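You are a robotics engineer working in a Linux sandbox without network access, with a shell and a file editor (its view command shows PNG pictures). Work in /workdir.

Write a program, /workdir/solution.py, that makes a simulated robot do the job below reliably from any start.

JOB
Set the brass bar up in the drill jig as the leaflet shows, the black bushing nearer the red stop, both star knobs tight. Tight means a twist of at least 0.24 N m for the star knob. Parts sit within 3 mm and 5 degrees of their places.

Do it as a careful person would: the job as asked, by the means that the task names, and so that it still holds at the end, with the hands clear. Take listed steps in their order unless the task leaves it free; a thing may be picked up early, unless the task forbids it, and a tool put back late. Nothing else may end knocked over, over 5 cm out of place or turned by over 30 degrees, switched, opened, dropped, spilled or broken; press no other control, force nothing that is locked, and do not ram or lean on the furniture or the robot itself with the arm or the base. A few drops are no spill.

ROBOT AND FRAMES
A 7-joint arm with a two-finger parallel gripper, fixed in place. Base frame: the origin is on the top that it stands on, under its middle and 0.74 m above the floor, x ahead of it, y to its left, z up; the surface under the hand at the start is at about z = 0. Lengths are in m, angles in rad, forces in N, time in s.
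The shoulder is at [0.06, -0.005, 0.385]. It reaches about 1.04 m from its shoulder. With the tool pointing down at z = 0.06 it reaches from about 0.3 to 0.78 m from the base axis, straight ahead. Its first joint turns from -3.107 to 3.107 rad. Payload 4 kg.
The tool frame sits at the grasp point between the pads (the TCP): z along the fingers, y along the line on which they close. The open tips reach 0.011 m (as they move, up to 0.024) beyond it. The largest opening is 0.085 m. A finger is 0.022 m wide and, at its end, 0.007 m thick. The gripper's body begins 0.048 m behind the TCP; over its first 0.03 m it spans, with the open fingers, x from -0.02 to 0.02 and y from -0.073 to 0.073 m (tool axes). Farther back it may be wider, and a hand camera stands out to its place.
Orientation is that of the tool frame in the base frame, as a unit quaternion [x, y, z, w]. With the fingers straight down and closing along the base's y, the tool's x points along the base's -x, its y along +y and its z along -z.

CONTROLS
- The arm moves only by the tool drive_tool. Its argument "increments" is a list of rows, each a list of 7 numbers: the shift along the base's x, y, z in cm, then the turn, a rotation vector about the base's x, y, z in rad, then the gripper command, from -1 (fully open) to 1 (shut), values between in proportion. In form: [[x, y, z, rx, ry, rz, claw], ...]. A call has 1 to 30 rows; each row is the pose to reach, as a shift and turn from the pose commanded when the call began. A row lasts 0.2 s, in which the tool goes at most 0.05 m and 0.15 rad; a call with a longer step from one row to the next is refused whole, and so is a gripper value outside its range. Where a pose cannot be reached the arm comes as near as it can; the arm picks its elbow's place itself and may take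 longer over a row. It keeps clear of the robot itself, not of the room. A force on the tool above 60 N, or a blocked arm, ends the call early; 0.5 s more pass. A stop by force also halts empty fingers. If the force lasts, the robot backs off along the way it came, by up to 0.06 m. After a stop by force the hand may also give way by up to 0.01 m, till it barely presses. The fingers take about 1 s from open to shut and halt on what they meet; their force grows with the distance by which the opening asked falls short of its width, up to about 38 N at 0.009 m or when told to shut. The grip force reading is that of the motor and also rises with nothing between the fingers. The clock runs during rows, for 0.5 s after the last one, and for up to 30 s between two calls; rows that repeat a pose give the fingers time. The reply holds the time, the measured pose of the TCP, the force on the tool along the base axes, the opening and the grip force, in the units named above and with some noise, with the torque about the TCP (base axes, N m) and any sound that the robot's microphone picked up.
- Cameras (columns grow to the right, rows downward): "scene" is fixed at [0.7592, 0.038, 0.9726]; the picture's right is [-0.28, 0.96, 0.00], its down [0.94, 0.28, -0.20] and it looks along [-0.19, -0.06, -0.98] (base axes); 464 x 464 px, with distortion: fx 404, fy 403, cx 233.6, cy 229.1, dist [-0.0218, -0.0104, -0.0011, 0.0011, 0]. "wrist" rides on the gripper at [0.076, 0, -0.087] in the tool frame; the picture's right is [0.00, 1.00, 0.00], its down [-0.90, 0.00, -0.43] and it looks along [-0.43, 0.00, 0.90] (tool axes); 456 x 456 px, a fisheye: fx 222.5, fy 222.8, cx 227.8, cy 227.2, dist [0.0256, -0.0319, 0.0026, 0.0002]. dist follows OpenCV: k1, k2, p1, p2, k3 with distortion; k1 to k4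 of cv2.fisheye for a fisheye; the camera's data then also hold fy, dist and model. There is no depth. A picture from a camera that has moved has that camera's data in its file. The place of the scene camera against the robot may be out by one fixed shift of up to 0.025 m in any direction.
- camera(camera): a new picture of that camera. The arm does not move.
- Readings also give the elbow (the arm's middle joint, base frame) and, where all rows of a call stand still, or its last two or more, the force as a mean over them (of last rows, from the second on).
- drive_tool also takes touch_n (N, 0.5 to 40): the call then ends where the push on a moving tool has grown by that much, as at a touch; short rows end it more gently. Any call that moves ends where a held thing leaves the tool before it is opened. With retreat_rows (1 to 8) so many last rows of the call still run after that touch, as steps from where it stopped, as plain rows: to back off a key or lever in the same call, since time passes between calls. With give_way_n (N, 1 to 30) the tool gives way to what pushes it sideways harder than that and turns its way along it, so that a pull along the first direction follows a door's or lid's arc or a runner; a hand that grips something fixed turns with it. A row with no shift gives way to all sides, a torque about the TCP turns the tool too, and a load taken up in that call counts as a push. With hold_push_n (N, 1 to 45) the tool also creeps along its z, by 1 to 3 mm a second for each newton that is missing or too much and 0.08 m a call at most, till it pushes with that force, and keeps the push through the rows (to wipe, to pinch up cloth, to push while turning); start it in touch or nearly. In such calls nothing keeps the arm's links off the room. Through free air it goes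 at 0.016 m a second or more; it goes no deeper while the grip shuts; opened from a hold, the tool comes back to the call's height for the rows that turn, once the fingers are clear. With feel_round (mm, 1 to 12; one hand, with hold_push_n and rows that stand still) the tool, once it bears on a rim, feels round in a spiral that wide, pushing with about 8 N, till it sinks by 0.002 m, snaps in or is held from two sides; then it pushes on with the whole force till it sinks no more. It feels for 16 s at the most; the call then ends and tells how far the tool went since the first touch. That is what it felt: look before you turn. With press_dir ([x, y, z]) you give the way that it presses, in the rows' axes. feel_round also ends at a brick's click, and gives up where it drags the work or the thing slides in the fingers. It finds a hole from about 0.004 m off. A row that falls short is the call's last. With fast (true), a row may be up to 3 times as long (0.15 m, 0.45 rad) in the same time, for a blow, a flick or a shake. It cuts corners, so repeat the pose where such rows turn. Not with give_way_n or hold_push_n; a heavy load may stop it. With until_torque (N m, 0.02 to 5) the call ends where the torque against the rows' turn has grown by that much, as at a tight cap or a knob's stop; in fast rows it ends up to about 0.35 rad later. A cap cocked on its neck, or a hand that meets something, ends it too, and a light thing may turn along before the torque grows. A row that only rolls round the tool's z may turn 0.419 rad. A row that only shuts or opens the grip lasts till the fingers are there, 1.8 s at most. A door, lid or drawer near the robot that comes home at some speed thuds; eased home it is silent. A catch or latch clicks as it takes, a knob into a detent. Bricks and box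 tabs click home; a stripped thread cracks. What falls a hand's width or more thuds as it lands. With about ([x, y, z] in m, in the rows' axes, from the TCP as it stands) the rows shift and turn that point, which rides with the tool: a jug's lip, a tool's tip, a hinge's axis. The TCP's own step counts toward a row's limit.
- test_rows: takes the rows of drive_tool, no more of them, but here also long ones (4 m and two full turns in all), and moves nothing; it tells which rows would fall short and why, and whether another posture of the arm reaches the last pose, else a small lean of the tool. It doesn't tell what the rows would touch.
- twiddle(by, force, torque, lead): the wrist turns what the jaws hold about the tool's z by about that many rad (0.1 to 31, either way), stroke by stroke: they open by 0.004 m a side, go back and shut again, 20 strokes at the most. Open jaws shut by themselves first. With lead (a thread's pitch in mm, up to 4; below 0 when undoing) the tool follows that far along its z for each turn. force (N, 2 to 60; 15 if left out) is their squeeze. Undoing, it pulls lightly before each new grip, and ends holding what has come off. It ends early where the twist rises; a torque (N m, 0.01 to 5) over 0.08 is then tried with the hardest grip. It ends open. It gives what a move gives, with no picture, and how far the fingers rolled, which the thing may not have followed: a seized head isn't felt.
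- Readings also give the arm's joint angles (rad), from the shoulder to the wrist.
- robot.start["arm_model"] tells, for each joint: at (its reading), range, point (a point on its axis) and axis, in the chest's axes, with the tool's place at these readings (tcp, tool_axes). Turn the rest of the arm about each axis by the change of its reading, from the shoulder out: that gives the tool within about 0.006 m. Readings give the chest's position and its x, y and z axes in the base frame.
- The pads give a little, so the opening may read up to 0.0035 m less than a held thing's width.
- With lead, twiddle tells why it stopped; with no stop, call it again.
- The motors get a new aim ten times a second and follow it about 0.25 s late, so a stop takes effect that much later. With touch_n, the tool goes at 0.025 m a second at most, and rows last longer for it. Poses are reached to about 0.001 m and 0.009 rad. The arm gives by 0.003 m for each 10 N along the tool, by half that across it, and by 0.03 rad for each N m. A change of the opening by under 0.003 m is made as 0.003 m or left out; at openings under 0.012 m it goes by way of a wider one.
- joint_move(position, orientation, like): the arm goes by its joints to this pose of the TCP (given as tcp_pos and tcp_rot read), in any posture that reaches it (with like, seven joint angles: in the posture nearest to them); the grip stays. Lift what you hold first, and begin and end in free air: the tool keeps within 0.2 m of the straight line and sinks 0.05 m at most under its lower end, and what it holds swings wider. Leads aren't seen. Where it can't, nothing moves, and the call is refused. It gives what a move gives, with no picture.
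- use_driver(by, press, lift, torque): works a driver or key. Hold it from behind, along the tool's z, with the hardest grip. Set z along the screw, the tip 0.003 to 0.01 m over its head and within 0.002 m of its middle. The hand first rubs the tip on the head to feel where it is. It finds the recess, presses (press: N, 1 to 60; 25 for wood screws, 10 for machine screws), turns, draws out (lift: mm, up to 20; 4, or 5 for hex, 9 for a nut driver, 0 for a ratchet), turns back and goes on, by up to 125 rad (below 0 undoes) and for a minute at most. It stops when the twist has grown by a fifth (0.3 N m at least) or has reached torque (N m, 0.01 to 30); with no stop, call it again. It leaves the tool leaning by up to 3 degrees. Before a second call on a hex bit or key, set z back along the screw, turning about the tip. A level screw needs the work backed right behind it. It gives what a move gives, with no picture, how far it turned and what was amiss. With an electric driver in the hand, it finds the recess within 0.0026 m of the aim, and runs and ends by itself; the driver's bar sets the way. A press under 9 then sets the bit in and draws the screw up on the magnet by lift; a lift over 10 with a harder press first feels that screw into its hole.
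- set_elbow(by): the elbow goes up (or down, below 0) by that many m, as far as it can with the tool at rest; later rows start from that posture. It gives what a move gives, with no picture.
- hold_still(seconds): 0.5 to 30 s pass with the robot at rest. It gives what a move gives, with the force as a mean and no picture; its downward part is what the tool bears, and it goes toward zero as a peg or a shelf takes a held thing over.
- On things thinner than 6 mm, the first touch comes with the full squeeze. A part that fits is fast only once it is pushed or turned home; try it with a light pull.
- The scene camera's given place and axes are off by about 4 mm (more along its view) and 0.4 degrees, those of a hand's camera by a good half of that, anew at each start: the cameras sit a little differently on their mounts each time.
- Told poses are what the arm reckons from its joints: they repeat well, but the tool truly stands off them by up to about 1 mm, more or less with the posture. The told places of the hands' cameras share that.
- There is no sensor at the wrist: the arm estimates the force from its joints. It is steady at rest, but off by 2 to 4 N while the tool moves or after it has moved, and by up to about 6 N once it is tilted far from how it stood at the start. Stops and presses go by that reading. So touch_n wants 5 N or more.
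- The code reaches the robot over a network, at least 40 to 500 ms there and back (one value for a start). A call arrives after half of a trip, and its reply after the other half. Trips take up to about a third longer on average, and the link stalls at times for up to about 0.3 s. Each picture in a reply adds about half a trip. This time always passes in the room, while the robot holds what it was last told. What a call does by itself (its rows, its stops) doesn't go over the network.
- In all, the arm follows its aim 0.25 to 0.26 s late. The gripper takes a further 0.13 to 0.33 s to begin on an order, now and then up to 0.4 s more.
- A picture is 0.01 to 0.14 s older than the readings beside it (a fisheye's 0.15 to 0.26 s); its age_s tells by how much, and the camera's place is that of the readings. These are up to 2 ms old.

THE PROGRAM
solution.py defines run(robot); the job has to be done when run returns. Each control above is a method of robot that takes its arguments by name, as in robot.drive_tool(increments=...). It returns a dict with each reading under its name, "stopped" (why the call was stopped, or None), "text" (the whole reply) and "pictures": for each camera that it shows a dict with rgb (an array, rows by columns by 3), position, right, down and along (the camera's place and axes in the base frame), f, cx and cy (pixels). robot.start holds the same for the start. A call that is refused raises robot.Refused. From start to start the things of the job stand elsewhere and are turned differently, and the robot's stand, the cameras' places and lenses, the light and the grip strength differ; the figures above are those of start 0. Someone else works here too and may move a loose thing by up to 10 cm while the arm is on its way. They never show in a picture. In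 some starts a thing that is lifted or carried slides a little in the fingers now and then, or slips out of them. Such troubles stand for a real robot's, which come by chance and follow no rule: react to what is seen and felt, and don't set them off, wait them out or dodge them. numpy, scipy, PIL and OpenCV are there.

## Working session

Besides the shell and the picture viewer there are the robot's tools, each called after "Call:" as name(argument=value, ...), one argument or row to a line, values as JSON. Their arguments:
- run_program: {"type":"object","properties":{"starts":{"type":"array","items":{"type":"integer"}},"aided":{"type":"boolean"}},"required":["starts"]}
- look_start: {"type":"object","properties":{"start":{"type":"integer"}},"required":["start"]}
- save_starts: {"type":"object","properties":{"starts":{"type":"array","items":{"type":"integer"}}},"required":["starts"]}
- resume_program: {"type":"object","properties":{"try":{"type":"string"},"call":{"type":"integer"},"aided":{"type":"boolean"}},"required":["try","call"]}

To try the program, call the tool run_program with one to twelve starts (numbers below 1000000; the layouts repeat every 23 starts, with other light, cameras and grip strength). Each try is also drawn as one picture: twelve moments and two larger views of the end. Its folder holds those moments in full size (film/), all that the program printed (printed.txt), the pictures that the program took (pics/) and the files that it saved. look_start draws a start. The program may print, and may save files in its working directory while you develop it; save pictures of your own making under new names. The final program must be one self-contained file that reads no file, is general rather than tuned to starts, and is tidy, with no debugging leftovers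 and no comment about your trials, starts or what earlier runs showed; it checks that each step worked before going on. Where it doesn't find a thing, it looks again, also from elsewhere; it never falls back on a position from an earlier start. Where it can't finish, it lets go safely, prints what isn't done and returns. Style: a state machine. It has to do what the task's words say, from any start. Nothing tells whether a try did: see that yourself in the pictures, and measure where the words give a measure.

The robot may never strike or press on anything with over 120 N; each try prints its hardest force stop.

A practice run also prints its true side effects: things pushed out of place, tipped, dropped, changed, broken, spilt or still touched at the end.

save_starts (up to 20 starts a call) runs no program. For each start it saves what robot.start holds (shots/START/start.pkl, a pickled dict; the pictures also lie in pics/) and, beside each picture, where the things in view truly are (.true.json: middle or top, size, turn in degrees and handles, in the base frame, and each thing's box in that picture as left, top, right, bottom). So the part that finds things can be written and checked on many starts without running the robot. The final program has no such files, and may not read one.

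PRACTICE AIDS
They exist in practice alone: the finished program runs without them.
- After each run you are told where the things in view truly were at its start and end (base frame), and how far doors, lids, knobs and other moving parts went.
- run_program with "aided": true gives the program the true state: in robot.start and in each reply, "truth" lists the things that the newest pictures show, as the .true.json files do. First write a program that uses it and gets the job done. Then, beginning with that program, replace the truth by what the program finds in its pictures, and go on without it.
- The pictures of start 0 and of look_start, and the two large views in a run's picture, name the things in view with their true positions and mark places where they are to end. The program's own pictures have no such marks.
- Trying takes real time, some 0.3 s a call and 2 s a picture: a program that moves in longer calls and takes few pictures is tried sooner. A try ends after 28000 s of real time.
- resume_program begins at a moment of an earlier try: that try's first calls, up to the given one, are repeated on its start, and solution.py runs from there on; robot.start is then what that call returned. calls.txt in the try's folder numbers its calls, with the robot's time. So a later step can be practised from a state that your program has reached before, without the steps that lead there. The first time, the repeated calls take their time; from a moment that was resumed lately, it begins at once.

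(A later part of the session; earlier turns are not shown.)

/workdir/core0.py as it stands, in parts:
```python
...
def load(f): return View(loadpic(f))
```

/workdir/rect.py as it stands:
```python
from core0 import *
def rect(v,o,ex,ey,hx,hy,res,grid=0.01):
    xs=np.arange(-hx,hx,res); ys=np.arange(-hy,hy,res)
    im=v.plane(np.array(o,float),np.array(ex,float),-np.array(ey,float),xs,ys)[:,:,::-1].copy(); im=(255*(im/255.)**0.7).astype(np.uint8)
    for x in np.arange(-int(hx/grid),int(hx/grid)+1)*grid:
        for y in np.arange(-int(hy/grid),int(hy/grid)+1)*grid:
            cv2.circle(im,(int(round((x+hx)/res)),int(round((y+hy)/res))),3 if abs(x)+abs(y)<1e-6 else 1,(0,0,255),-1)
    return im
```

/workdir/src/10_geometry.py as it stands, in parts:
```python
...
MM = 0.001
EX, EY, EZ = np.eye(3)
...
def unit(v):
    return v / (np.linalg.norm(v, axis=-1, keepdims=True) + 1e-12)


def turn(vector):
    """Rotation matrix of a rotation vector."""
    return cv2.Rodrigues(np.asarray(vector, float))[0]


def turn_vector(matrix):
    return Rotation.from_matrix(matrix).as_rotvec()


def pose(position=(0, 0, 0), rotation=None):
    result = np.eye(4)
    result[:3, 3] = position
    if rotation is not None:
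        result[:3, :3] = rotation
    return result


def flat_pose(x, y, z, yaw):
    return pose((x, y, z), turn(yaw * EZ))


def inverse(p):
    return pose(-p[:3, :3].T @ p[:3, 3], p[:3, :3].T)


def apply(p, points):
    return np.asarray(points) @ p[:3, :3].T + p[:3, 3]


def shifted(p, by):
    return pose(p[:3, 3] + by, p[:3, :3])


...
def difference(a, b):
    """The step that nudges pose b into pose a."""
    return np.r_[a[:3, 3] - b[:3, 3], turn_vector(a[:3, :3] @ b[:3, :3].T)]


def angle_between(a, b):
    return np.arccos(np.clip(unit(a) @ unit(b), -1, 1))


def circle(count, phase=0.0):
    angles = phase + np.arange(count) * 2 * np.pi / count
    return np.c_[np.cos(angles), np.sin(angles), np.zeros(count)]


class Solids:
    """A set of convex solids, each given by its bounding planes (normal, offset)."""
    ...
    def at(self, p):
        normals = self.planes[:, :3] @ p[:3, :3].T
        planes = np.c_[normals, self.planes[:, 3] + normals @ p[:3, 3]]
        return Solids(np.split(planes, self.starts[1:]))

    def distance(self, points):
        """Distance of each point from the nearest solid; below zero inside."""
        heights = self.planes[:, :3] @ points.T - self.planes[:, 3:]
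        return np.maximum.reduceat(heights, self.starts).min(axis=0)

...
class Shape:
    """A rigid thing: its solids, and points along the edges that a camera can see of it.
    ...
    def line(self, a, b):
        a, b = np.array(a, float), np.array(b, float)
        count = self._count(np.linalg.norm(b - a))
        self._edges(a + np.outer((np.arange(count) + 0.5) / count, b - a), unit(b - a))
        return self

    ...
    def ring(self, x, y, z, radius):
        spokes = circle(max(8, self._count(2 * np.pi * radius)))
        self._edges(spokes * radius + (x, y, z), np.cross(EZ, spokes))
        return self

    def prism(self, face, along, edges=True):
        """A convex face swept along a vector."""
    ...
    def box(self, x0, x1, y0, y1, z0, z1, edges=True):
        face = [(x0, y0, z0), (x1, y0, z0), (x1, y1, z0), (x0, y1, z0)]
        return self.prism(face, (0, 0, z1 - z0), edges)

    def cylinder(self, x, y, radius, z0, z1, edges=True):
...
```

View /workdir/v/a.png

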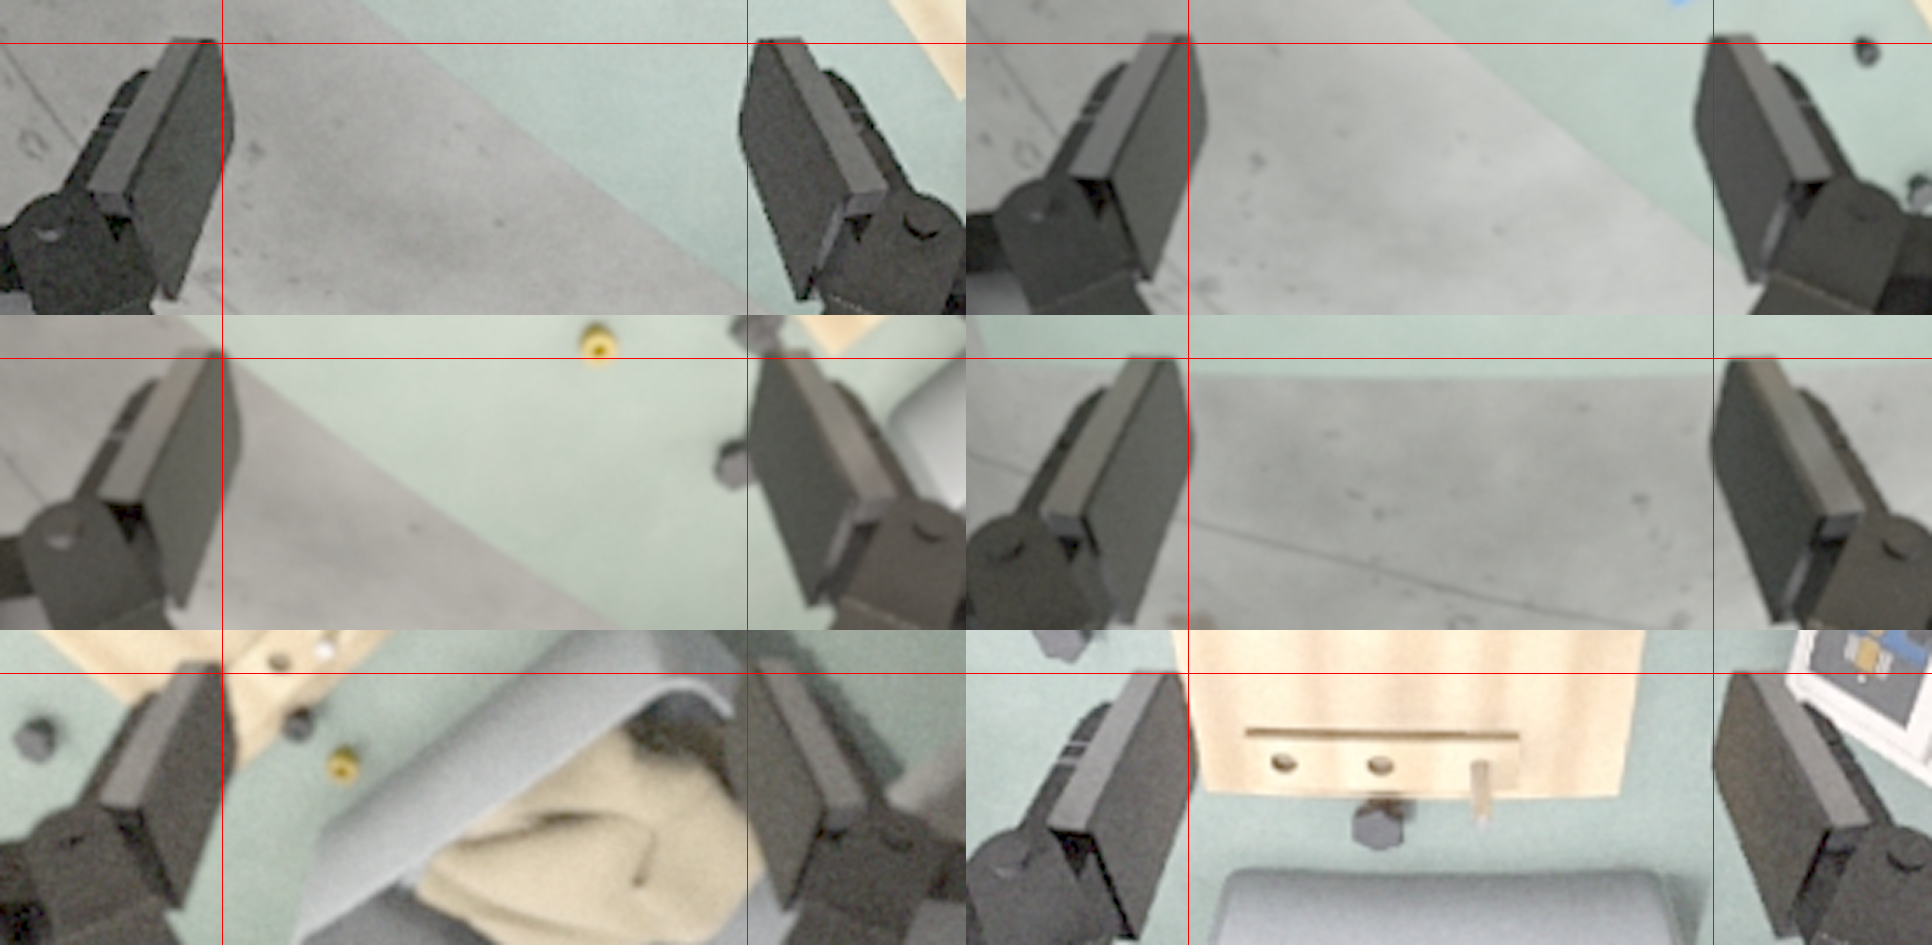

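```bash
cd /workdir; cat > m4.py <<'E'
from meas import *
from rect import rect
cal=np.load('cal10.npy')
def L(n,run='005_start10'):
    v=load(f'runs/{run}/pics/{n:03d}_wrist.png'); c=pose(v.p,v.R)@pose(cal[:3],turn(cal[3:])); v.p=c[:3,3];v.R=c[:3,:3]; return v
o=np.array([0.28,-0.342,0])
a=rect(L(2),o+[0,0.12,0.006],EX,EY,0.07,0.06,0.0002)
b=rect(L(14),o+[0,0.12,0.006],EX,EY,0.07,0.06,0.0002)
c=rect(L(11),o+[0,0.1,0.02],EX,EZ,0.06,0.06,0.0002)
d=rect(L(41),o+[0.395,0.03,0.022],EY,-EX,0.1,0.06,0.0002)
e=rect(L(0),o+[0.395,0.03,0.022],EY,-EX,0.1,0.06,0.0002)
cv2.imwrite('v/a.png',np.vstack([np.hstack([a,b,c]),np.hstack([d,e])]))
v=L(2,'004_start10'); up=unit(np.array([0,0.185,0.265]))
cv2.imwrite('v/b.png',rect(v,[0.426,0.01-0.003,0.133],EX,up,0.25,0.2,0.0005,0.05))
E
python3 m4.py
```

```text
(no output)
```

View /workdir/v/a.png

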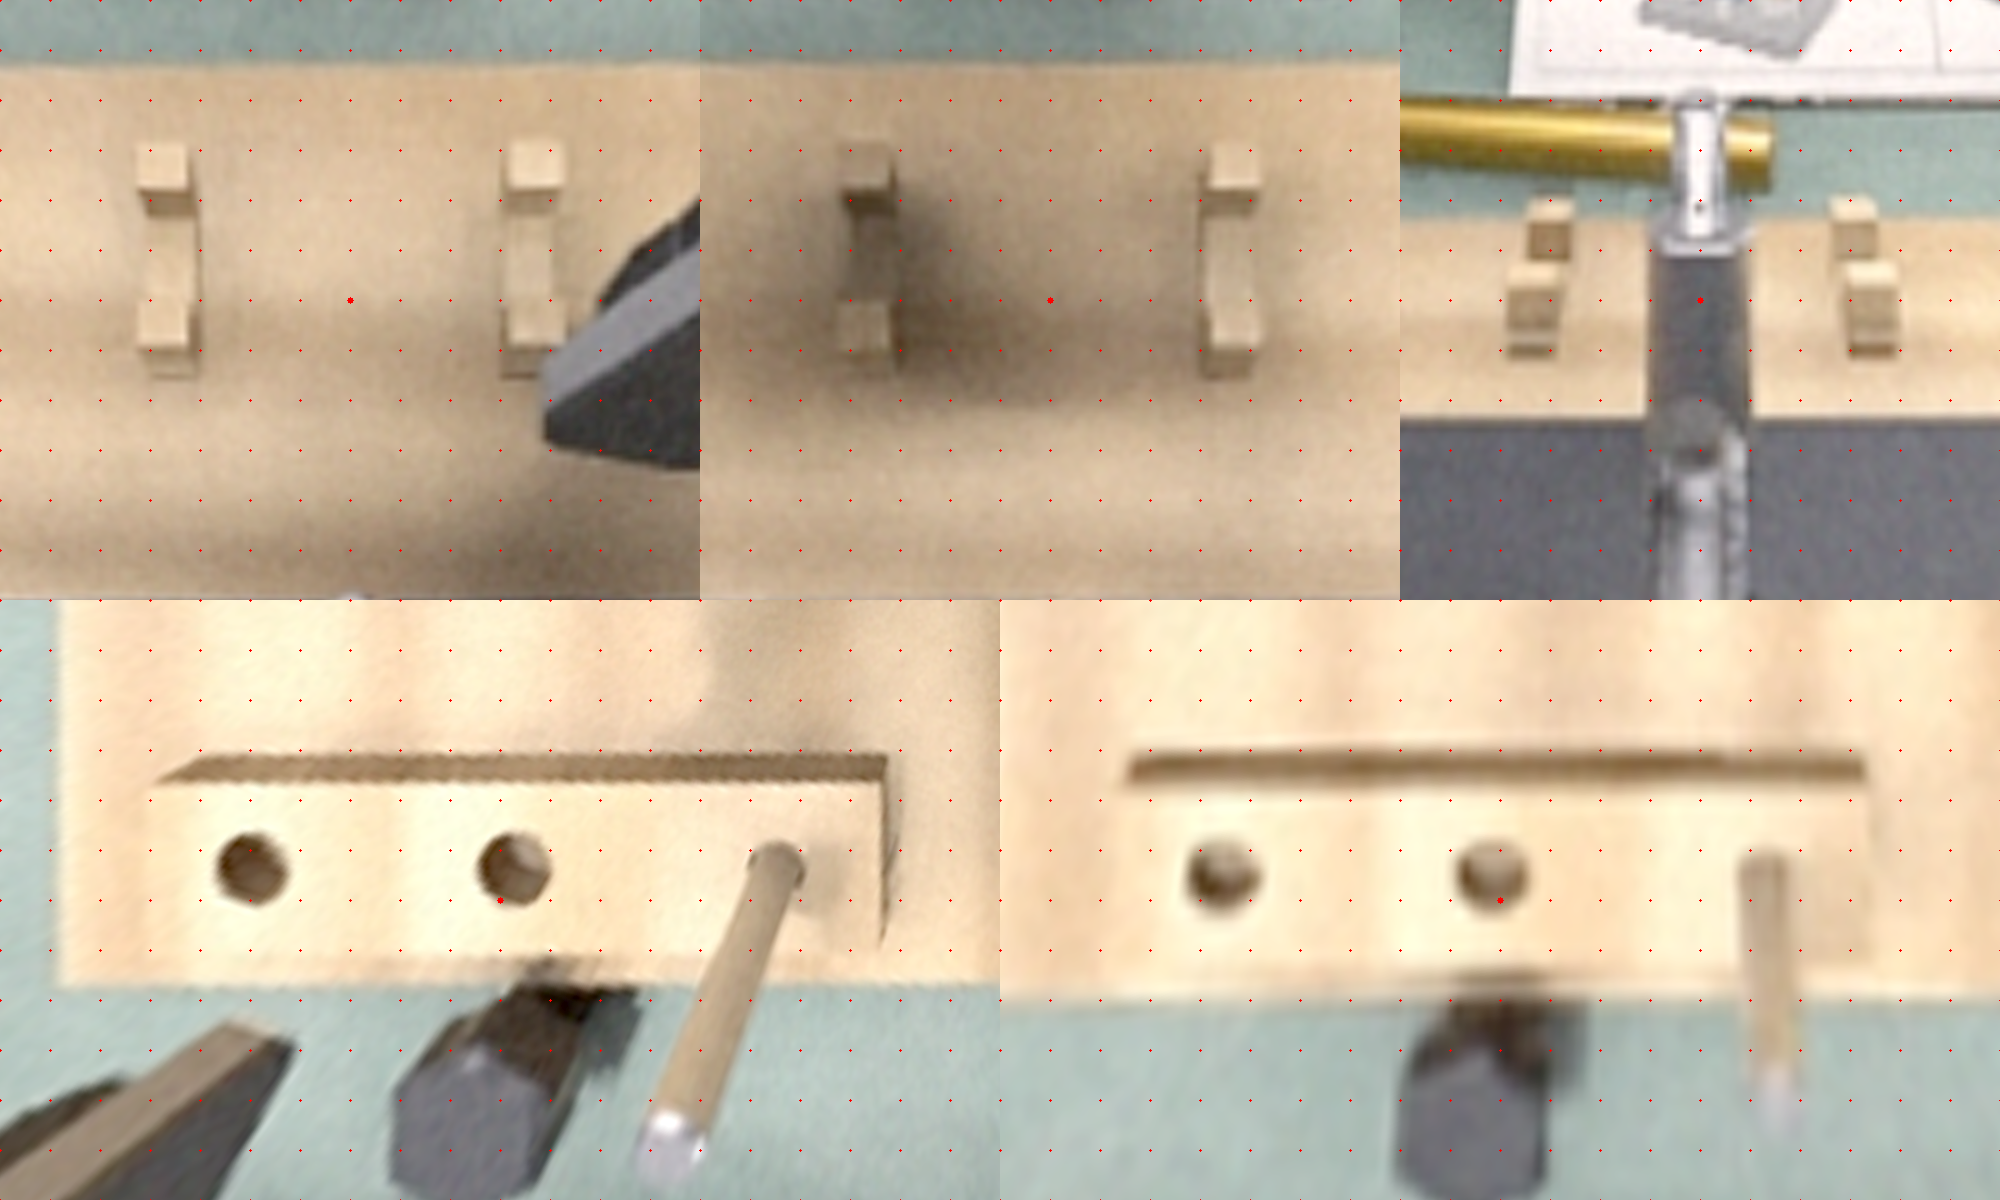

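View /workdir/v/b.png

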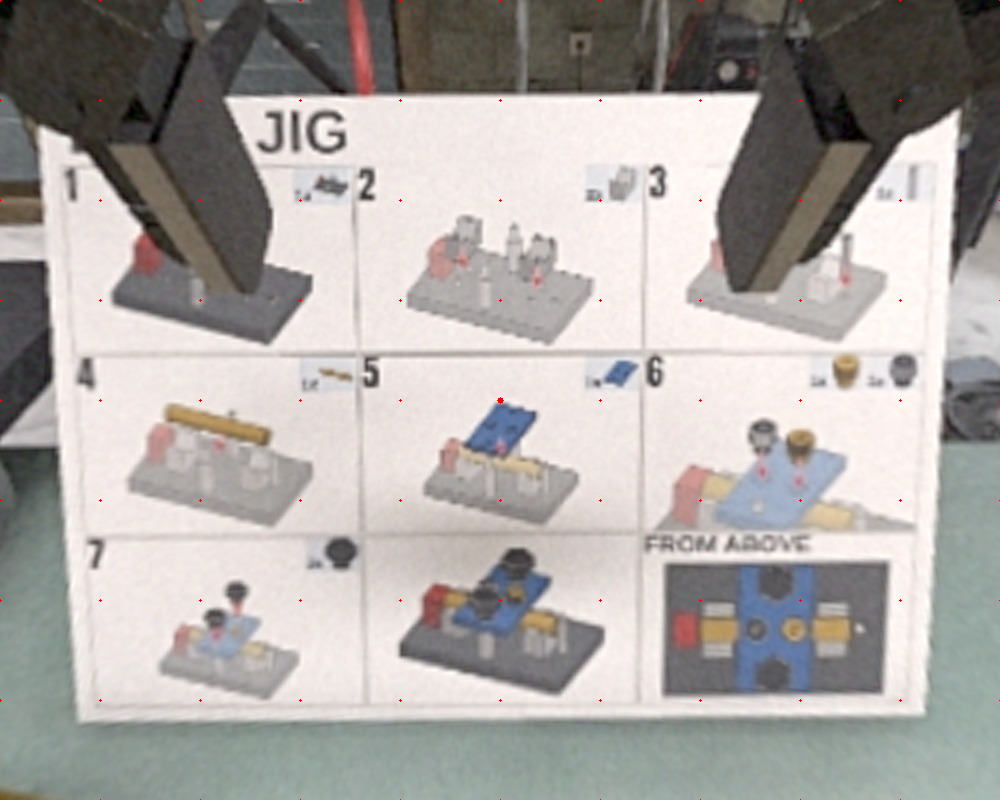

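```bash
cd /workdir; cat > src/00_head.py <<'E'
"""Sets the brass bar up in the drill jig, in the order that the leaflet shows.

Things are found by laying their edges over the wrist camera's pictures. Grasps and paths are
checked against a model of the arm, the hand and what stands on the bench. Lengths are in m,
except where a shape is written down, which is in mm.
"""
E
cat > src/20_things.py <<'E'


# ---------------------------------------------------------------- the things on the bench
# The jig's frame lies on the bench top under the middle of the jig base; the red stop is at -x.

BOARD_TOP, BASE_TOP, POST_TOP, PLATE_TOP, STUD_TOP = 6, 26, 64, 74, 84
BOARD = (-170, 430, -82, 168)
RACK = (378, 412, -41, 104, BOARD_TOP, 16)
PIN_SOCKET = (395, 83)


def jig_shape(spacing):
    shape = Shape(spacing).box(-88, 88, -55, 55, BOARD_TOP + 1, BASE_TOP - 0.5)
    shape.box(-80, -62, -13.8, 13.8, BASE_TOP, 58.6).ring(66.5, 0, BASE_TOP, 5.3)
    for side in (-1, 1):
        shape.cylinder(0, 38 * side, 7.9, BASE_TOP, POST_TOP)
        shape.cylinder(0, 38 * side, 3.9, POST_TOP, STUD_TOP - 2)
    return shape


def board_shape(spacing):
    x0, x1, y0, y1 = BOARD
    shape = Shape(spacing).box(*BOARD, 0, BOARD_TOP, edges=False).box(*RACK)
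    shape.outline([(x, y, BOARD_TOP) for x, y in ((x0, y0), (x1, y0), (x1, y1), (x0, y1))])
    for x in (-35, 35):
        shape.box(x - 5, x + 5, 105, 145, BOARD_TOP, 21, edges=False)
    return shape


def leaflet_shape():
    shape = Shape(12).prism([(-210, -97, 0), (-210, 97, 0), (-210, 44, 265)], (420, 0, 0), False)
    return shape.outline([(-210, -97, 0), (210, -97, 0), (210, 44, 265), (-210, 44, 265)])


def tub_shape():
    shape = Shape(10).box(-135, 135, -150, 150, 0, 100, edges=False)
    for side in (-1, 1):
        shape.line((135 * side, -125, 100), (135 * side, 125, 100))
        shape.line((-110, 150 * side, 100), (110, 150 * side, 100))
    return shape


def vee_shape():
    shape = Shape()
    for side in (-1, 1):
        half = [(0, 0), (22 * side, 0), (22 * side, 30), (16 * side, 30), (0, 14)]
        shape.prism([(-12, y, z) for y, z in half], (24, 0, 0), edges=False)
    profile = [(-21.8, 0), (21.8, 0), (21.8, 30), (16, 30), (0, 14), (-16, 30), (-21.8, 30)]
    for x in (-11.9, 11.9):
        shape.outline([(x, y, z) for y, z in profile])
    for y, z in profile:
        shape.line((-12, y, z), (12, y, z))
    return shape


def plate_shape():
    shape = Shape(3).box(-29, 29, -52, 52, 0, 10)
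    for z in (0, 10):
        for side in (-1, 1):
            shape.ring(15 * side, 0, z, 7.3).ring(0, 38 * side, z, 4.5)
    return shape


def bushing_shape():
    return Shape(1.5).cylinder(0, 0, 6.6, 0.8, 10).cylinder(0, 0, 10, 10.2, 21.8)


def knob_shape():
    head = circle(6, np.pi / 6) * 17.2 + (0, 0, 14.5)
    return Shape().cylinder(0, 0, 8.9, 0.3, 14.5).prism(head, (0, 0, 11))


JIG, COARSE_JIG = jig_shape(2.5), jig_shape(8)
KIT_BOARD = board_shape(10)
LEAFLET, TUB = leaflet_shape(), tub_shape()
BENCH = Solids([np.array([[0.0, 0.0, 1.0, 0.0]])])
STAND = (Shape().box(-95, 122, -122, 230, 66, 102, False).cylinder(0, 0, 100, 0, 66, False)
         .cylinder(60, 0, 50, 100, 330, False).cylinder(-50, 180, 45, 100, 900, False).body)
E
cat > src/40_arm.py <<'E'


# ---------------------------------------------------------------- the arm and the hand

FULL_OPENING = 0.085
CAMERA_MOUNT = pose((0.076, 0, -0.0866), np.array([[0, -0.9031, -0.4294],
                                                   [1, 0, 0],
                                                   [0, -0.4294, 0.9031]]))


def fingertip(opening):
    """How far the fingertips reach beyond the TCP; their links swing forward as they close."""
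    return np.sqrt(0.057 ** 2 - (opening / 2 - 0.006) ** 2) - 0.0328


def slab_points(outline, half_x, spacing):
    """Points along a (y, z) outline in mm, repeated across the width in x."""
    outline = np.array(outline, float)
    rim = np.vstack([np.linspace(a, b, int(np.linalg.norm(b - a) / spacing) + 2)[:-1]
                     for a, b in zip(outline, np.roll(outline, -1, axis=0))])
    across = np.linspace(-half_x, half_x, int(2 * half_x / spacing) + 2)
    return np.vstack([np.c_[np.full(len(rim), x), rim] for x in across])


def box_points(x0, x1, half_y, z0, z1):
    outline = [(-half_y, z0), (half_y, z0), (half_y, z1), (-half_y, z1)]
    return slab_points(outline, (x1 - x0) / 2, 16) + ((x0 + x1) / 2, 0, 0)


HAND_BODY = MM * np.vstack(
    [slab_points([(-20, -48), (20, -48), (43, -80), (43, -103), (-43, -103), (-43, -80)], 21, 15),
     box_points(-58, -33, 19, -126, -85),           # connector
     box_points(65, 90, 17, -122, -85),             # camera
     box_points(90, 103, 17, -118, -94),
     box_points(35, 85, 47, -178, -136)]            # vision module
    + [circle(12) * 39 + (0, 0, z) for z in range(-103, -260, -22)])


def finger_outlines(opening):
    """(y, z) outlines in mm and half widths of one finger's pad, backing and links."""
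    y, tip = opening / 2 / MM, fingertip(opening) / MM
    knuckle = np.interp(opening, (0, 0.05, FULL_OPENING), (-68, -80, -94))
    return [([(y, tip), (y + 7, tip), (y + 7, tip - 38), (y, tip - 38)], 11),
            ([(y + 7, tip - 6), (y + 13, tip - 10), (y + 14, tip - 38), (y + 7, tip - 38)], 8),
            ([(y + 2, tip - 38), (y + 15, tip - 37), (y + 34, tip - 45),
              (66 + y / 4, knuckle), (13, -85)], 18)]


def hand_points(opening):
    finger = np.vstack([slab_points(outline, half, 9) for outline, half in finger_outlines(opening)])
    return np.vstack([finger * MM, finger * (MM, -MM, MM), HAND_BODY])


def hand_solids(opening):
    """The fingers and the palm, slightly enlarged, as they stand in the wrist camera's way."""
    y, tip = opening / 2 / MM, fingertip(opening) / MM
    shape = Shape().box(-23, 23, -45, 45, -100, -46, edges=False)
    for side in (-1, 1):
        shape.box(-12, 12, *sorted((side * (y - 0.3), side * (y + 15))), tip - 40, tip + 1, False)
        shape.box(-21, 21, *sorted((side * (y - 0.3), side * (y + 38))), -100, tip - 36, False)
    return shape.body


def hand_pose(position, along, camera_side):
    """A tool pose from the fingers' direction and the side that the camera is to be on."""
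    z = unit(along)
    y = unit(np.cross(z, camera_side))
    return pose(position, np.c_[np.cross(y, z), y, z])


class Kinematics:
    """Forward and inverse kinematics from the arm's own description."""

    LOW = np.array([-2.85, -2.0, -2.85, 0.25, -2.85, -1.9, -2.87])
    HIGH = np.array([2.85, 2.0, 2.85, 2.46, 2.85, 1.9, 2.87])
    POSTURE_WEIGHT = np.array([0.05, 0.05, 1.0, 0.05, 0.5, 0.05, 0.02])

    def __init__(self, start):
        model = start["arm_model"]
        chest = pose(start["chest position"], np.array(start["chest axes"]).T)
        self.zero = np.array(model["at"])
        self.points = apply(chest, model["point"])
        self.axes = unit(np.array(model["axis"]) @ chest[:3, :3].T)
        self.tool = chest @ pose(model["tcp"], turn(turn_vector(np.array(model["tool_axes"]).T)))
        self.wrist = apply(inverse(self.tool), self.points[5])

    def forward(self, joints):
        """The tool's pose, and a point and the axis of each joint."""
        link, points, axes = np.eye(4), np.zeros((7, 3)), np.zeros((7, 3))
        for i, angle in enumerate(joints - self.zero):
            points[i], axes[i] = apply(link, self.points[i]), link[:3, :3] @ self.axes[i]
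            rotation = turn(self.axes[i] * angle)
            link = link @ pose(self.points[i] - rotation @ self.points[i], rotation)
        return link @ self.tool, points, axes

    def in_reach(self, target):
        return 0.255 < np.linalg.norm(apply(target, self.wrist) - self.points[1]) < 0.728

    def solve(self, target, near=None):
        """Joint angles for a tool pose, elbow up or else close to the given ones; or None."""
        if not self.in_reach(target):
            return None
        if near is None:
            wrist = apply(target, self.wrist) - self.points[1]
            near = np.array([np.arctan2(wrist[1], wrist[0]), 0.7, 0, 1.6, 0, 0.8, 0])
            camera_side = self.forward(near)[0][:3, :3].T @ target[:3, 0]
            near[6] = -np.arctan2(camera_side[1], camera_side[0])
        joints = np.array(near)
        for _ in range(40):
            tool, points, axes = self.forward(joints)
            error = difference(target, tool) * (1, 1, 1, 0.3, 0.3, 0.3)
            jacobian = np.vstack([np.cross(axes, tool[:3, 3] - points).T, 0.3 * axes.T])
            beyond = np.clip(joints, self.LOW + 0.05, self.HIGH - 0.05) - joints
            weight = 1e-5 * (self.POSTURE_WEIGHT + 50.0 * (beyond != 0))
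            pull = 1e-5 * (self.POSTURE_WEIGHT * (near - joints) + 50.0 * beyond)
            step = np.linalg.solve(jacobian.T @ jacobian + np.diag(weight + 1e-5),
                                   jacobian.T @ error + pull)
            joints = joints + step * min(1.0, 0.4 / (np.abs(step).max() + 1e-9))
            if np.abs(step).max() < 0.01 and np.linalg.norm(error) < 0.001:
                inside = (joints > self.LOW).all() and (joints < self.HIGH).all()
                return joints if inside else None
        return None

    def link_points(self, joints):
        """The tool's pose, and points along the upper arm, the forearm and the wrist."""
        tool, points, _ = self.forward(joints)
        wrist = apply(tool, (0, 0, -0.25))
        return tool, np.vstack([np.linspace(points[2], points[3], 4),
                                np.linspace(points[3], points[5], 8), wrist])


class Trouble(Exception):
    """A step did not go as planned; the state machine decides what follows."""


class Arm:
    """The robot's controls, with its last readings."""

    def __init__(self, robot):
        self.robot = robot
        self.kinematics = Kinematics(robot.start)
        self.claw = -1.0
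        self.read(robot.start)

    def read(self, reply):
        self.pose = pose(reply["tcp_pos"], Rotation.from_quat(reply["tcp_rot"]).as_matrix())
        self.joints = np.array(reply["joint angles"])
        self.opening = reply["gripper_width"]
        self.force = np.array(reply.get("mean force", reply["wrist_force"]))
        self.stopped = reply["stopped"]
        self.reply = reply

    def drive(self, steps, **options):
        rows = [[*(100 * step[:3]), *step[3:], self.claw] for step in steps]
        self.read(self.robot.drive_tool(increments=np.array(rows).tolist(), **options))

    def move(self, target, stride=0.02, settle=1, **options):
        """A straight move. The stride is the length of a row."""
        step = difference(target, self.pose)
        count = max(np.linalg.norm(step[:3]) / stride, np.linalg.norm(step[3:]) / 0.1)
        count = min(int(count) + 1, 30 - settle)
        self.drive([step * min(1, (i + 1) / count) for i in range(count + settle)], **options)

    def set_opening(self, opening):
        self.claw = float(np.clip(1 - 2 * opening / FULL_OPENING, -1, 1))
        self.drive(np.zeros((3, 6)))

    def swing(self, joints, target=None):
        """A move by the joints, in two halves if the robot will not make it in one."""
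        target = self.kinematics.forward(joints)[0] if target is None else target
        try:
            self.read(self.robot.joint_move(
                position=target[:3, 3].tolist(), like=joints.tolist(),
                orientation=Rotation.from_matrix(target[:3, :3]).as_quat().tolist()))
        except self.robot.Refused as refusal:
            if np.abs(joints - self.joints).max() < 0.3:
                raise Trouble(f"the arm refuses a move: {refusal}") from None
            self.swing((joints + self.joints) / 2)
            if not self.stopped:
                self.swing(joints, target)


class Room:
    """Clearances and routes for the arm among solids, for one opening and one held thing."""

    LINK_RADIUS = 0.06

    def __init__(self, kinematics, solids, opening, load=None):
        self.kinematics = kinematics
        self.solids, self.all_solids = solids, solids + STAND
        self.points = hand_points(opening)
        if load is not None:
            self.points = np.vstack([self.points, load])

    def gap(self, tool):
        """The least distance between the hand and anything else."""
        return self.all_solids.distance(apply(tool, self.points)).min()

    def arm_gap(self, joints):
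        tool, links = self.kinematics.link_points(joints)
        return min(self.gap(tool), self.solids.distance(links).min() - self.LINK_RADIUS)

    def posture(self, tool, margin, near=None):
        """Joint angles that hold the tool there with this much room, or None."""
        if not self.kinematics.in_reach(tool) or self.gap(tool) < margin:
            return None
        joints = self.kinematics.solve(tool, near)
        return joints if joints is not None and self.arm_gap(joints) >= margin else None

    def is_free(self, a, b, margin):
        share, length = 0.0, np.abs(b - a) @ (0.9, 0.9, 0.6, 0.65, 0.35, 0.35, 0.12) + 1e-6
        while share < 1:
            gap = self.arm_gap(a + share * (b - a))
            if gap < margin:
                return False
            share += max(gap, 0.006) / length
        return True

    def ways_out(self, joints):
        """Postures to pass on leaving or reaching the given one: raised, or drawn back."""
        tool = self.kinematics.forward(joints)[0]
        outward = unit(tool[:3, 3] * (1, 1, 0)) * np.sign(0.5 - np.linalg.norm(tool[:2, 3]))
        yield []
        for rise in (0.03, 0.07, 0.13, 0.22):
            for way in (EZ, -tool[:3, 2], EZ + 0.6 * outward):
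                raised = self.kinematics.solve(shifted(tool, rise * way), joints)
                if raised is not None:
                    yield [raised]

    def route(self, start, goal):
        """A list of postures that leads from start to goal through free air, or None."""
        ends = [min(0.02, 0.7 * self.arm_gap(joints) - 0.001) for joints in (start, goal)]
        if self.is_free(start, goal, 0.02) or (
                np.abs(goal - start).max() < 0.5 and self.is_free(start, goal, min(ends))):
            return [goal]
        exits, entries = ([way for way in self.ways_out(joints)
                           if not way or self.is_free(joints, way[0], margin)]
                          for joints, margin in zip((start, goal), ends))
        pairs = sorted((i + j, i, j) for i in range(len(exits)) for j in range(len(entries)))
        for detour in (False, True):
            for _, i, j in pairs:
                a, b = (exits[i] or [start])[0], (entries[j] or [goal])[0]
                stops = [a, b]
                if detour:
                    stops.insert(1, np.array([(a[0] + b[0]) / 2, 0.4, 0, 1.6, 0, 1.0, (a[6] + b[6]) / 2]))
                if all(self.is_free(p, q, 0.02) for p, q in zip(stops, stops[1:])):
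                    return exits[i] + stops[1:-1] + entries[j] + [goal]
        return None
E
cat > dev_collect.py <<'E'
import pickle
def camera_tool(target,dist,az,lean,roll=0.0):
    # camera at azimuth az from target, leaning by lean from vertical; roll about the view axis
    back=np.array([np.cos(az)*np.sin(lean),np.sin(az)*np.sin(lean),np.cos(lean)])
    z=-back; side=np.array([np.cos(az+roll),np.sin(az+roll),0]); x=unit(np.cross(z,side)); y=np.cross(z,x)
    return pose(target+dist*back,np.c_[x,y,z])@inverse(CAMERA_MOUNT)
def run(robot):
    import time as T
    t0=T.time()
    arm=Arm(robot); K=arm.kinematics; log=[]; seen={}
    def note(r):
        for t in r.get('truth',[]):
            if t['name'] in('stop pin','drill jig leaflet','washing tub'): seen[t['name']]=t
            else: seen[(t['name'],tuple(t['centre']))]=t
    note(robot.start)
    pin=seen['stop pin']; yaw=np.radians(pin['yaw']); J=flat_pose(*pin['centre'][:2],0,yaw)@pose((-.395,-.083,0))
    def world():
        S=BENCH+(JIG.body+KIT_BOARD.body+Shape().cylinder(395,83,5,0,62,False).body).at(J)
        for n,sh,off in(('drill jig leaflet',LEAFLET,0),('washing tub',TUB,np.pi/2)):
            if n in seen: S=S+sh.body.at(flat_pose(*seen[n]['centre'][:2],0,np.radians(seen[n]['yaw'])+off))
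            elif off: S=S+TUB.body.at(J@pose((.635,.063,0)))
            else: S=S+Shape().box(-200,500,200,500,0,270,False).body.at(J)
        return S+Shape().box(-300,500,-250,250,0,38,False).body.at(J)
    def look(tag,cands):
        room=Room(K,world(),0.085)
        for tool in cands:
            q=room.posture(tool,0.015)
            if q is None: continue
            way=room.route(arm.joints,q)
            if way is None: print('no route',tag); continue
            for w in way[:-1]: arm.swing(w)
            arm.swing(q,tool)
            if arm.stopped: print('STOPPED',arm.stopped)
            dq=np.abs(arm.joints-q).max()
            r=robot.camera(camera='wrist'); note(r)
            log.append(dict(tag=tag,pic=r['pictures']['wrist'],tool=arm.pose,q=arm.joints,cmd=tool,keys=list(r)))
            print(tag,len(way),'dq %.2f'%dq,np.round(1000*difference(arm.pose,tool),1),arm.reply['time'],round(T.time()-t0)); return True
        print('no view',tag)
    rad=lambda p: np.arctan2(p[1],p[0]-0.06)
    log.append(dict(tag='start',pic=robot.start['pictures']['wrist'],tool=arm.pose,q=arm.joints,scene=robot.start['pictures']['scene']))
    for x,y in((0.0,0.05),(0.35,0.05)):
        c=apply(J,(x,y,0))
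        look('high',[camera_tool(c,0.45,rad(c)+a,l,r) for l,a,r in((0.25,0,0),(0.1,0,0),(0.1,np.pi,np.pi),(0.3,np.pi,np.pi),(0.5,np.pi,np.pi))])
    c=apply(J,(0,0,0.04))
    for a,l,d in((-1.6,0.45,0.2),(-0.5,0.7,0.18),(0.5,0.2,0.24),(1.6,0.45,0.2)):
        look('cal',[camera_tool(c,d,rad(c)+a+da,l) for da in(0,0.3,-0.3,0.6,-0.6,1,-1,1.5,-1.5)])
    for x,y in((-0.17,-0.08),(-0.15,0.09),(0.1,0.12),(0.15,-0.12),(0.38,-0.12),(0.38,0.06)):
        c=apply(J,(x,y,0))
        look('survey',[camera_tool(c,0.28,rad(c)+a,l,r-a) for l in(0.15,0.3,0.5,0.7) for a in(0,np.pi) for r in(0,1,-1)])
    for key,t in list(seen.items()):
        if not any(k in t['name'] for k in('vee','pin','brass','bushing','knob')): continue
        c=np.array(t['centre']); n=0; used=[]
        for n in range(2):
            C=[(l,a) for l in(0.5,0.3,0.7,0.1) for a in(0.8,-0.8,0,1.6,-1.6,2.4,-2.4,3.1)]
            room=Room(K,world(),0.085); ok=[]
            for l,a in C:
                for r in(0,-a,0.8,-0.8):
                    tool=camera_tool(c,0.17,rad(c)+a,l,r); d=unit((tool@CAMERA_MOUNT)[:3,3]-c)
                    if all(angle_between(d,u)>0.6 for u in used) and room.posture(tool,0.015) is not None: ok.append((tool,d)); break
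                if ok: break
            if ok and look(('close',t['name'],t['centre']),[ok[0][0]]): used.append(ok[0][1])
            else: print('NO CLOSE',t['name'])
    pickle.dump(dict(log=log,truth=list(seen.values()),J=J,start={k:v for k,v in robot.start.items() if k!='pictures'}),open('data.pkl','wb'))
E
cat src/00_head.py src/10_geometry.py src/20_things.py src/40_arm.py dev_collect.py > solution.py
cat > t1.py <<'E'
exec(open('solution.py').read())
import time
d=pickle.load(open('shots/10/start.pkl','rb')); K=Kinematics(d)
t=time.time();n=0
for az in np.arange(0,6.3,0.5):
  for p,al in(((0.4,-0.2,0.1),-EZ),((0.86,0,0.03),(0.5,0,-0.86)),((0.15,0,0.03),(-0.6,0.1,-0.8))):
    T=hand_pose(p,np.array(al),np.array([np.cos(az),np.sin(az),0])); q=K.solve(T);n+=1
    print(round(az,1),p,None if q is None else (np.round(q,2),np.round(1000*np.abs(difference(K.forward(q)[0],T)).max(),1)))
print((time.time()-t)/n, len(hand_points(0.085)))
E
python3 t1.py
```

```text
0.0 (0.4, -0.2, 0.1) (array([-0.54,  0.72, -0.  ,  2.04,  0.  ,  0.38,  0.53]), np.float64(0.0))
0.0 (0.86, 0, 0.03) (array([-0.  ,  1.29,  0.  ,  0.98, -0.  ,  0.34,  0.01]), np.float64(0.0))
0.0 (0.15, 0, 0.03) (array([-0.13,  1.1 , -0.02,  2.36, -0.03,  0.33,  0.19]), np.float64(0.0))
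0.5 (0.4, -0.2, 0.1) (array([-0.54,  0.72, -0.  ,  2.04,  0.  ,  0.38,  1.03]), np.float64(0.0))
0.5 (0.86, 0, 0.03) (array([-0.  ,  1.29,  0.  ,  0.98, -0.01,  0.34,  0.58]), np.float64(0.0))
0.5 (0.15, 0, 0.03) (array([-0.13,  1.1 , -0.02,  2.36, -0.04,  0.33,  0.77]), np.float64(0.0))
1.0 (0.4, -0.2, 0.1) (array([-0.54,  0.72, -0.  ,  2.04,  0.  ,  0.38,  1.53]), np.float64(0.0))
1.0 (0.86, 0, 0.03) (array([-0.  ,  1.29,  0.  ,  0.98, -0.01,  0.34,  1.08]), np.float64(0.0))
1.0 (0.15, 0, 0.03) (array([-0.13,  1.1 , -0.02,  2.36, -0.03,  0.33,  1.23]), np.float64(0.0))
1.5 (0.4, -0.2, 0.1) (array([-0.54,  0.72, -0.  ,  2.04,  0.  ,  0.38,  2.03]), np.float64(0.0))
1.5 (0.86, 0, 0.03) (array([-0.  ,  1.29,  0.  ,  0.98, -0.01,  0.34,  1.52]), np.float64(0.0))
1.5 (0.15, 0, 0.03) (array([-0.14,  1.1 , -0.02,  2.36, -0.02,  0.33,  1.62]), np.float64(0.0))
2.0 (0.4, -0.2, 0.1) (array([-0.54,  0.72, -0.  ,  2.04,  0.  ,  0.38,  2.53]), np.float64(0.0))
2.0 (0.86, 0, 0.03) (array([-0.  ,  1.29, -0.  ,  0.98,  0.  ,  0.34,  1.95]), np.float64(0.0))
2.0 (0.15, 0, 0.03) (array([-0.14,  1.1 , -0.03,  2.36, -0.01,  0.33,  2.03]), np.float64(0.0))
2.5 (0.4, -0.2, 0.1) (array([-0.63,  0.73, -0.13,  2.04,  0.22,  0.39,  2.82]), np.float64(0.0))
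2.5 (0.86, 0, 0.03) (array([-0.  ,  1.29, -0.  ,  0.98,  0.01,  0.34,  2.43]), np.float64(0.0))
2.5 (0.15, 0, 0.03) (array([-0.14,  1.1 , -0.03,  2.36, -0.01,  0.33,  2.53]), np.float64(0.0))
3.0 (0.4, -0.2, 0.1) (array([-0.54,  0.72, -0.  ,  2.04,  0.  ,  0.38, -2.75]), np.float64(0.0))
3.0 (0.86, 0, 0.03) (array([-0.04,  1.3 , -0.1 ,  0.98,  0.23,  0.35,  2.82]), np.float64(0.1))
3.0 (0.15, 0, 0.03) (array([-0.22,  1.11, -0.13,  2.36,  0.29,  0.34,  2.82]), np.float64(0.0))
3.5 (0.4, -0.2, 0.1) (array([-0.54,  0.72, -0.  ,  2.04,  0.  ,  0.38, -2.25]), np.float64(0.0))
3.5 (0.86, 0, 0.03) (array([-0.  ,  1.29,  0.  ,  0.98, -0.01,  0.34, -2.72]), np.float64(0.0))
3.5 (0.15, 0, 0.03) (array([-0.13,  1.1 , -0.02,  2.36, -0.04,  0.33, -2.52]), np.float64(0.0))
4.0 (0.4, -0.2, 0.1) (array([-0.54,  0.72, -0.  ,  2.04,  0.  ,  0.38, -1.75]), np.float64(0.0))
4.0 (0.86, 0, 0.03) (array([-0.  ,  1.29,  0.  ,  0.98, -0.01,  0.34, -2.2 ]), np.float64(0.0))
4.0 (0.15, 0, 0.03) (array([-0.13,  1.1 , -0.02,  2.36, -0.03,  0.33, -2.03]), np.float64(0.0))
4.5 (0.4, -0.2, 0.1) (array([-0.54,  0.72, -0.  ,  2.04,  0.  ,  0.38, -1.25]), np.float64(0.0))
4.5 (0.86, 0, 0.03) (array([-0.  ,  1.29,  0.  ,  0.98, -0.01,  0.34, -1.75]), np.float64(0.0))
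4.5 (0.15, 0, 0.03) (array([-0.13,  1.1 , -0.02,  2.36, -0.03,  0.33, -1.63]), np.float64(0.0))
5.0 (0.4, -0.2, 0.1) (array([-0.54,  0.72, -0.  ,  2.04,  0.  ,  0.38, -0.75]), np.float64(0.0))
5.0 (0.86, 0, 0.03) (array([-0.  ,  1.29, -0.  ,  0.98,  0.  ,  0.34, -1.32]), np.float64(0.0))
5.0 (0.15, 0, 0.03) (array([-0.14,  1.1 , -0.03,  2.36, -0.02,  0.33, -1.23]), np.float64(0.0))
5.5 (0.4, -0.2, 0.1) (array([-0.54,  0.72, -0.  ,  2.04,  0.  ,  0.38, -0.25]), np.float64(0.0))
5.5 (0.86, 0, 0.03) (array([-0.  ,  1.29, -0.  ,  0.98,  0.01,  0.34, -0.86]), np.float64(0.0))
5.5 (0.15, 0, 0.03) (array([-0.14,  1.1 , -0.03,  2.36, -0.01,  0.33, -0.76]), np.float64(0.0))
6.0 (0.4, -0.2, 0.1) (array([-0.54,  0.72, -0.  ,  2.04,  0.  ,  0.38,  0.25]), np.float64(0.0))
6.0 (0.86, 0, 0.03) (array([-0.  ,  1.29, -0.  ,  0.98,  0.  ,  0.34, -0.32]), np.float64(0.0))
6.0 (0.15, 0, 0.03) (array([-0.14,  1.1 , -0.02,  2.36, -0.02,  0.33, -0.17]), np.float64(0.0))
0.009646391257261619 846
```

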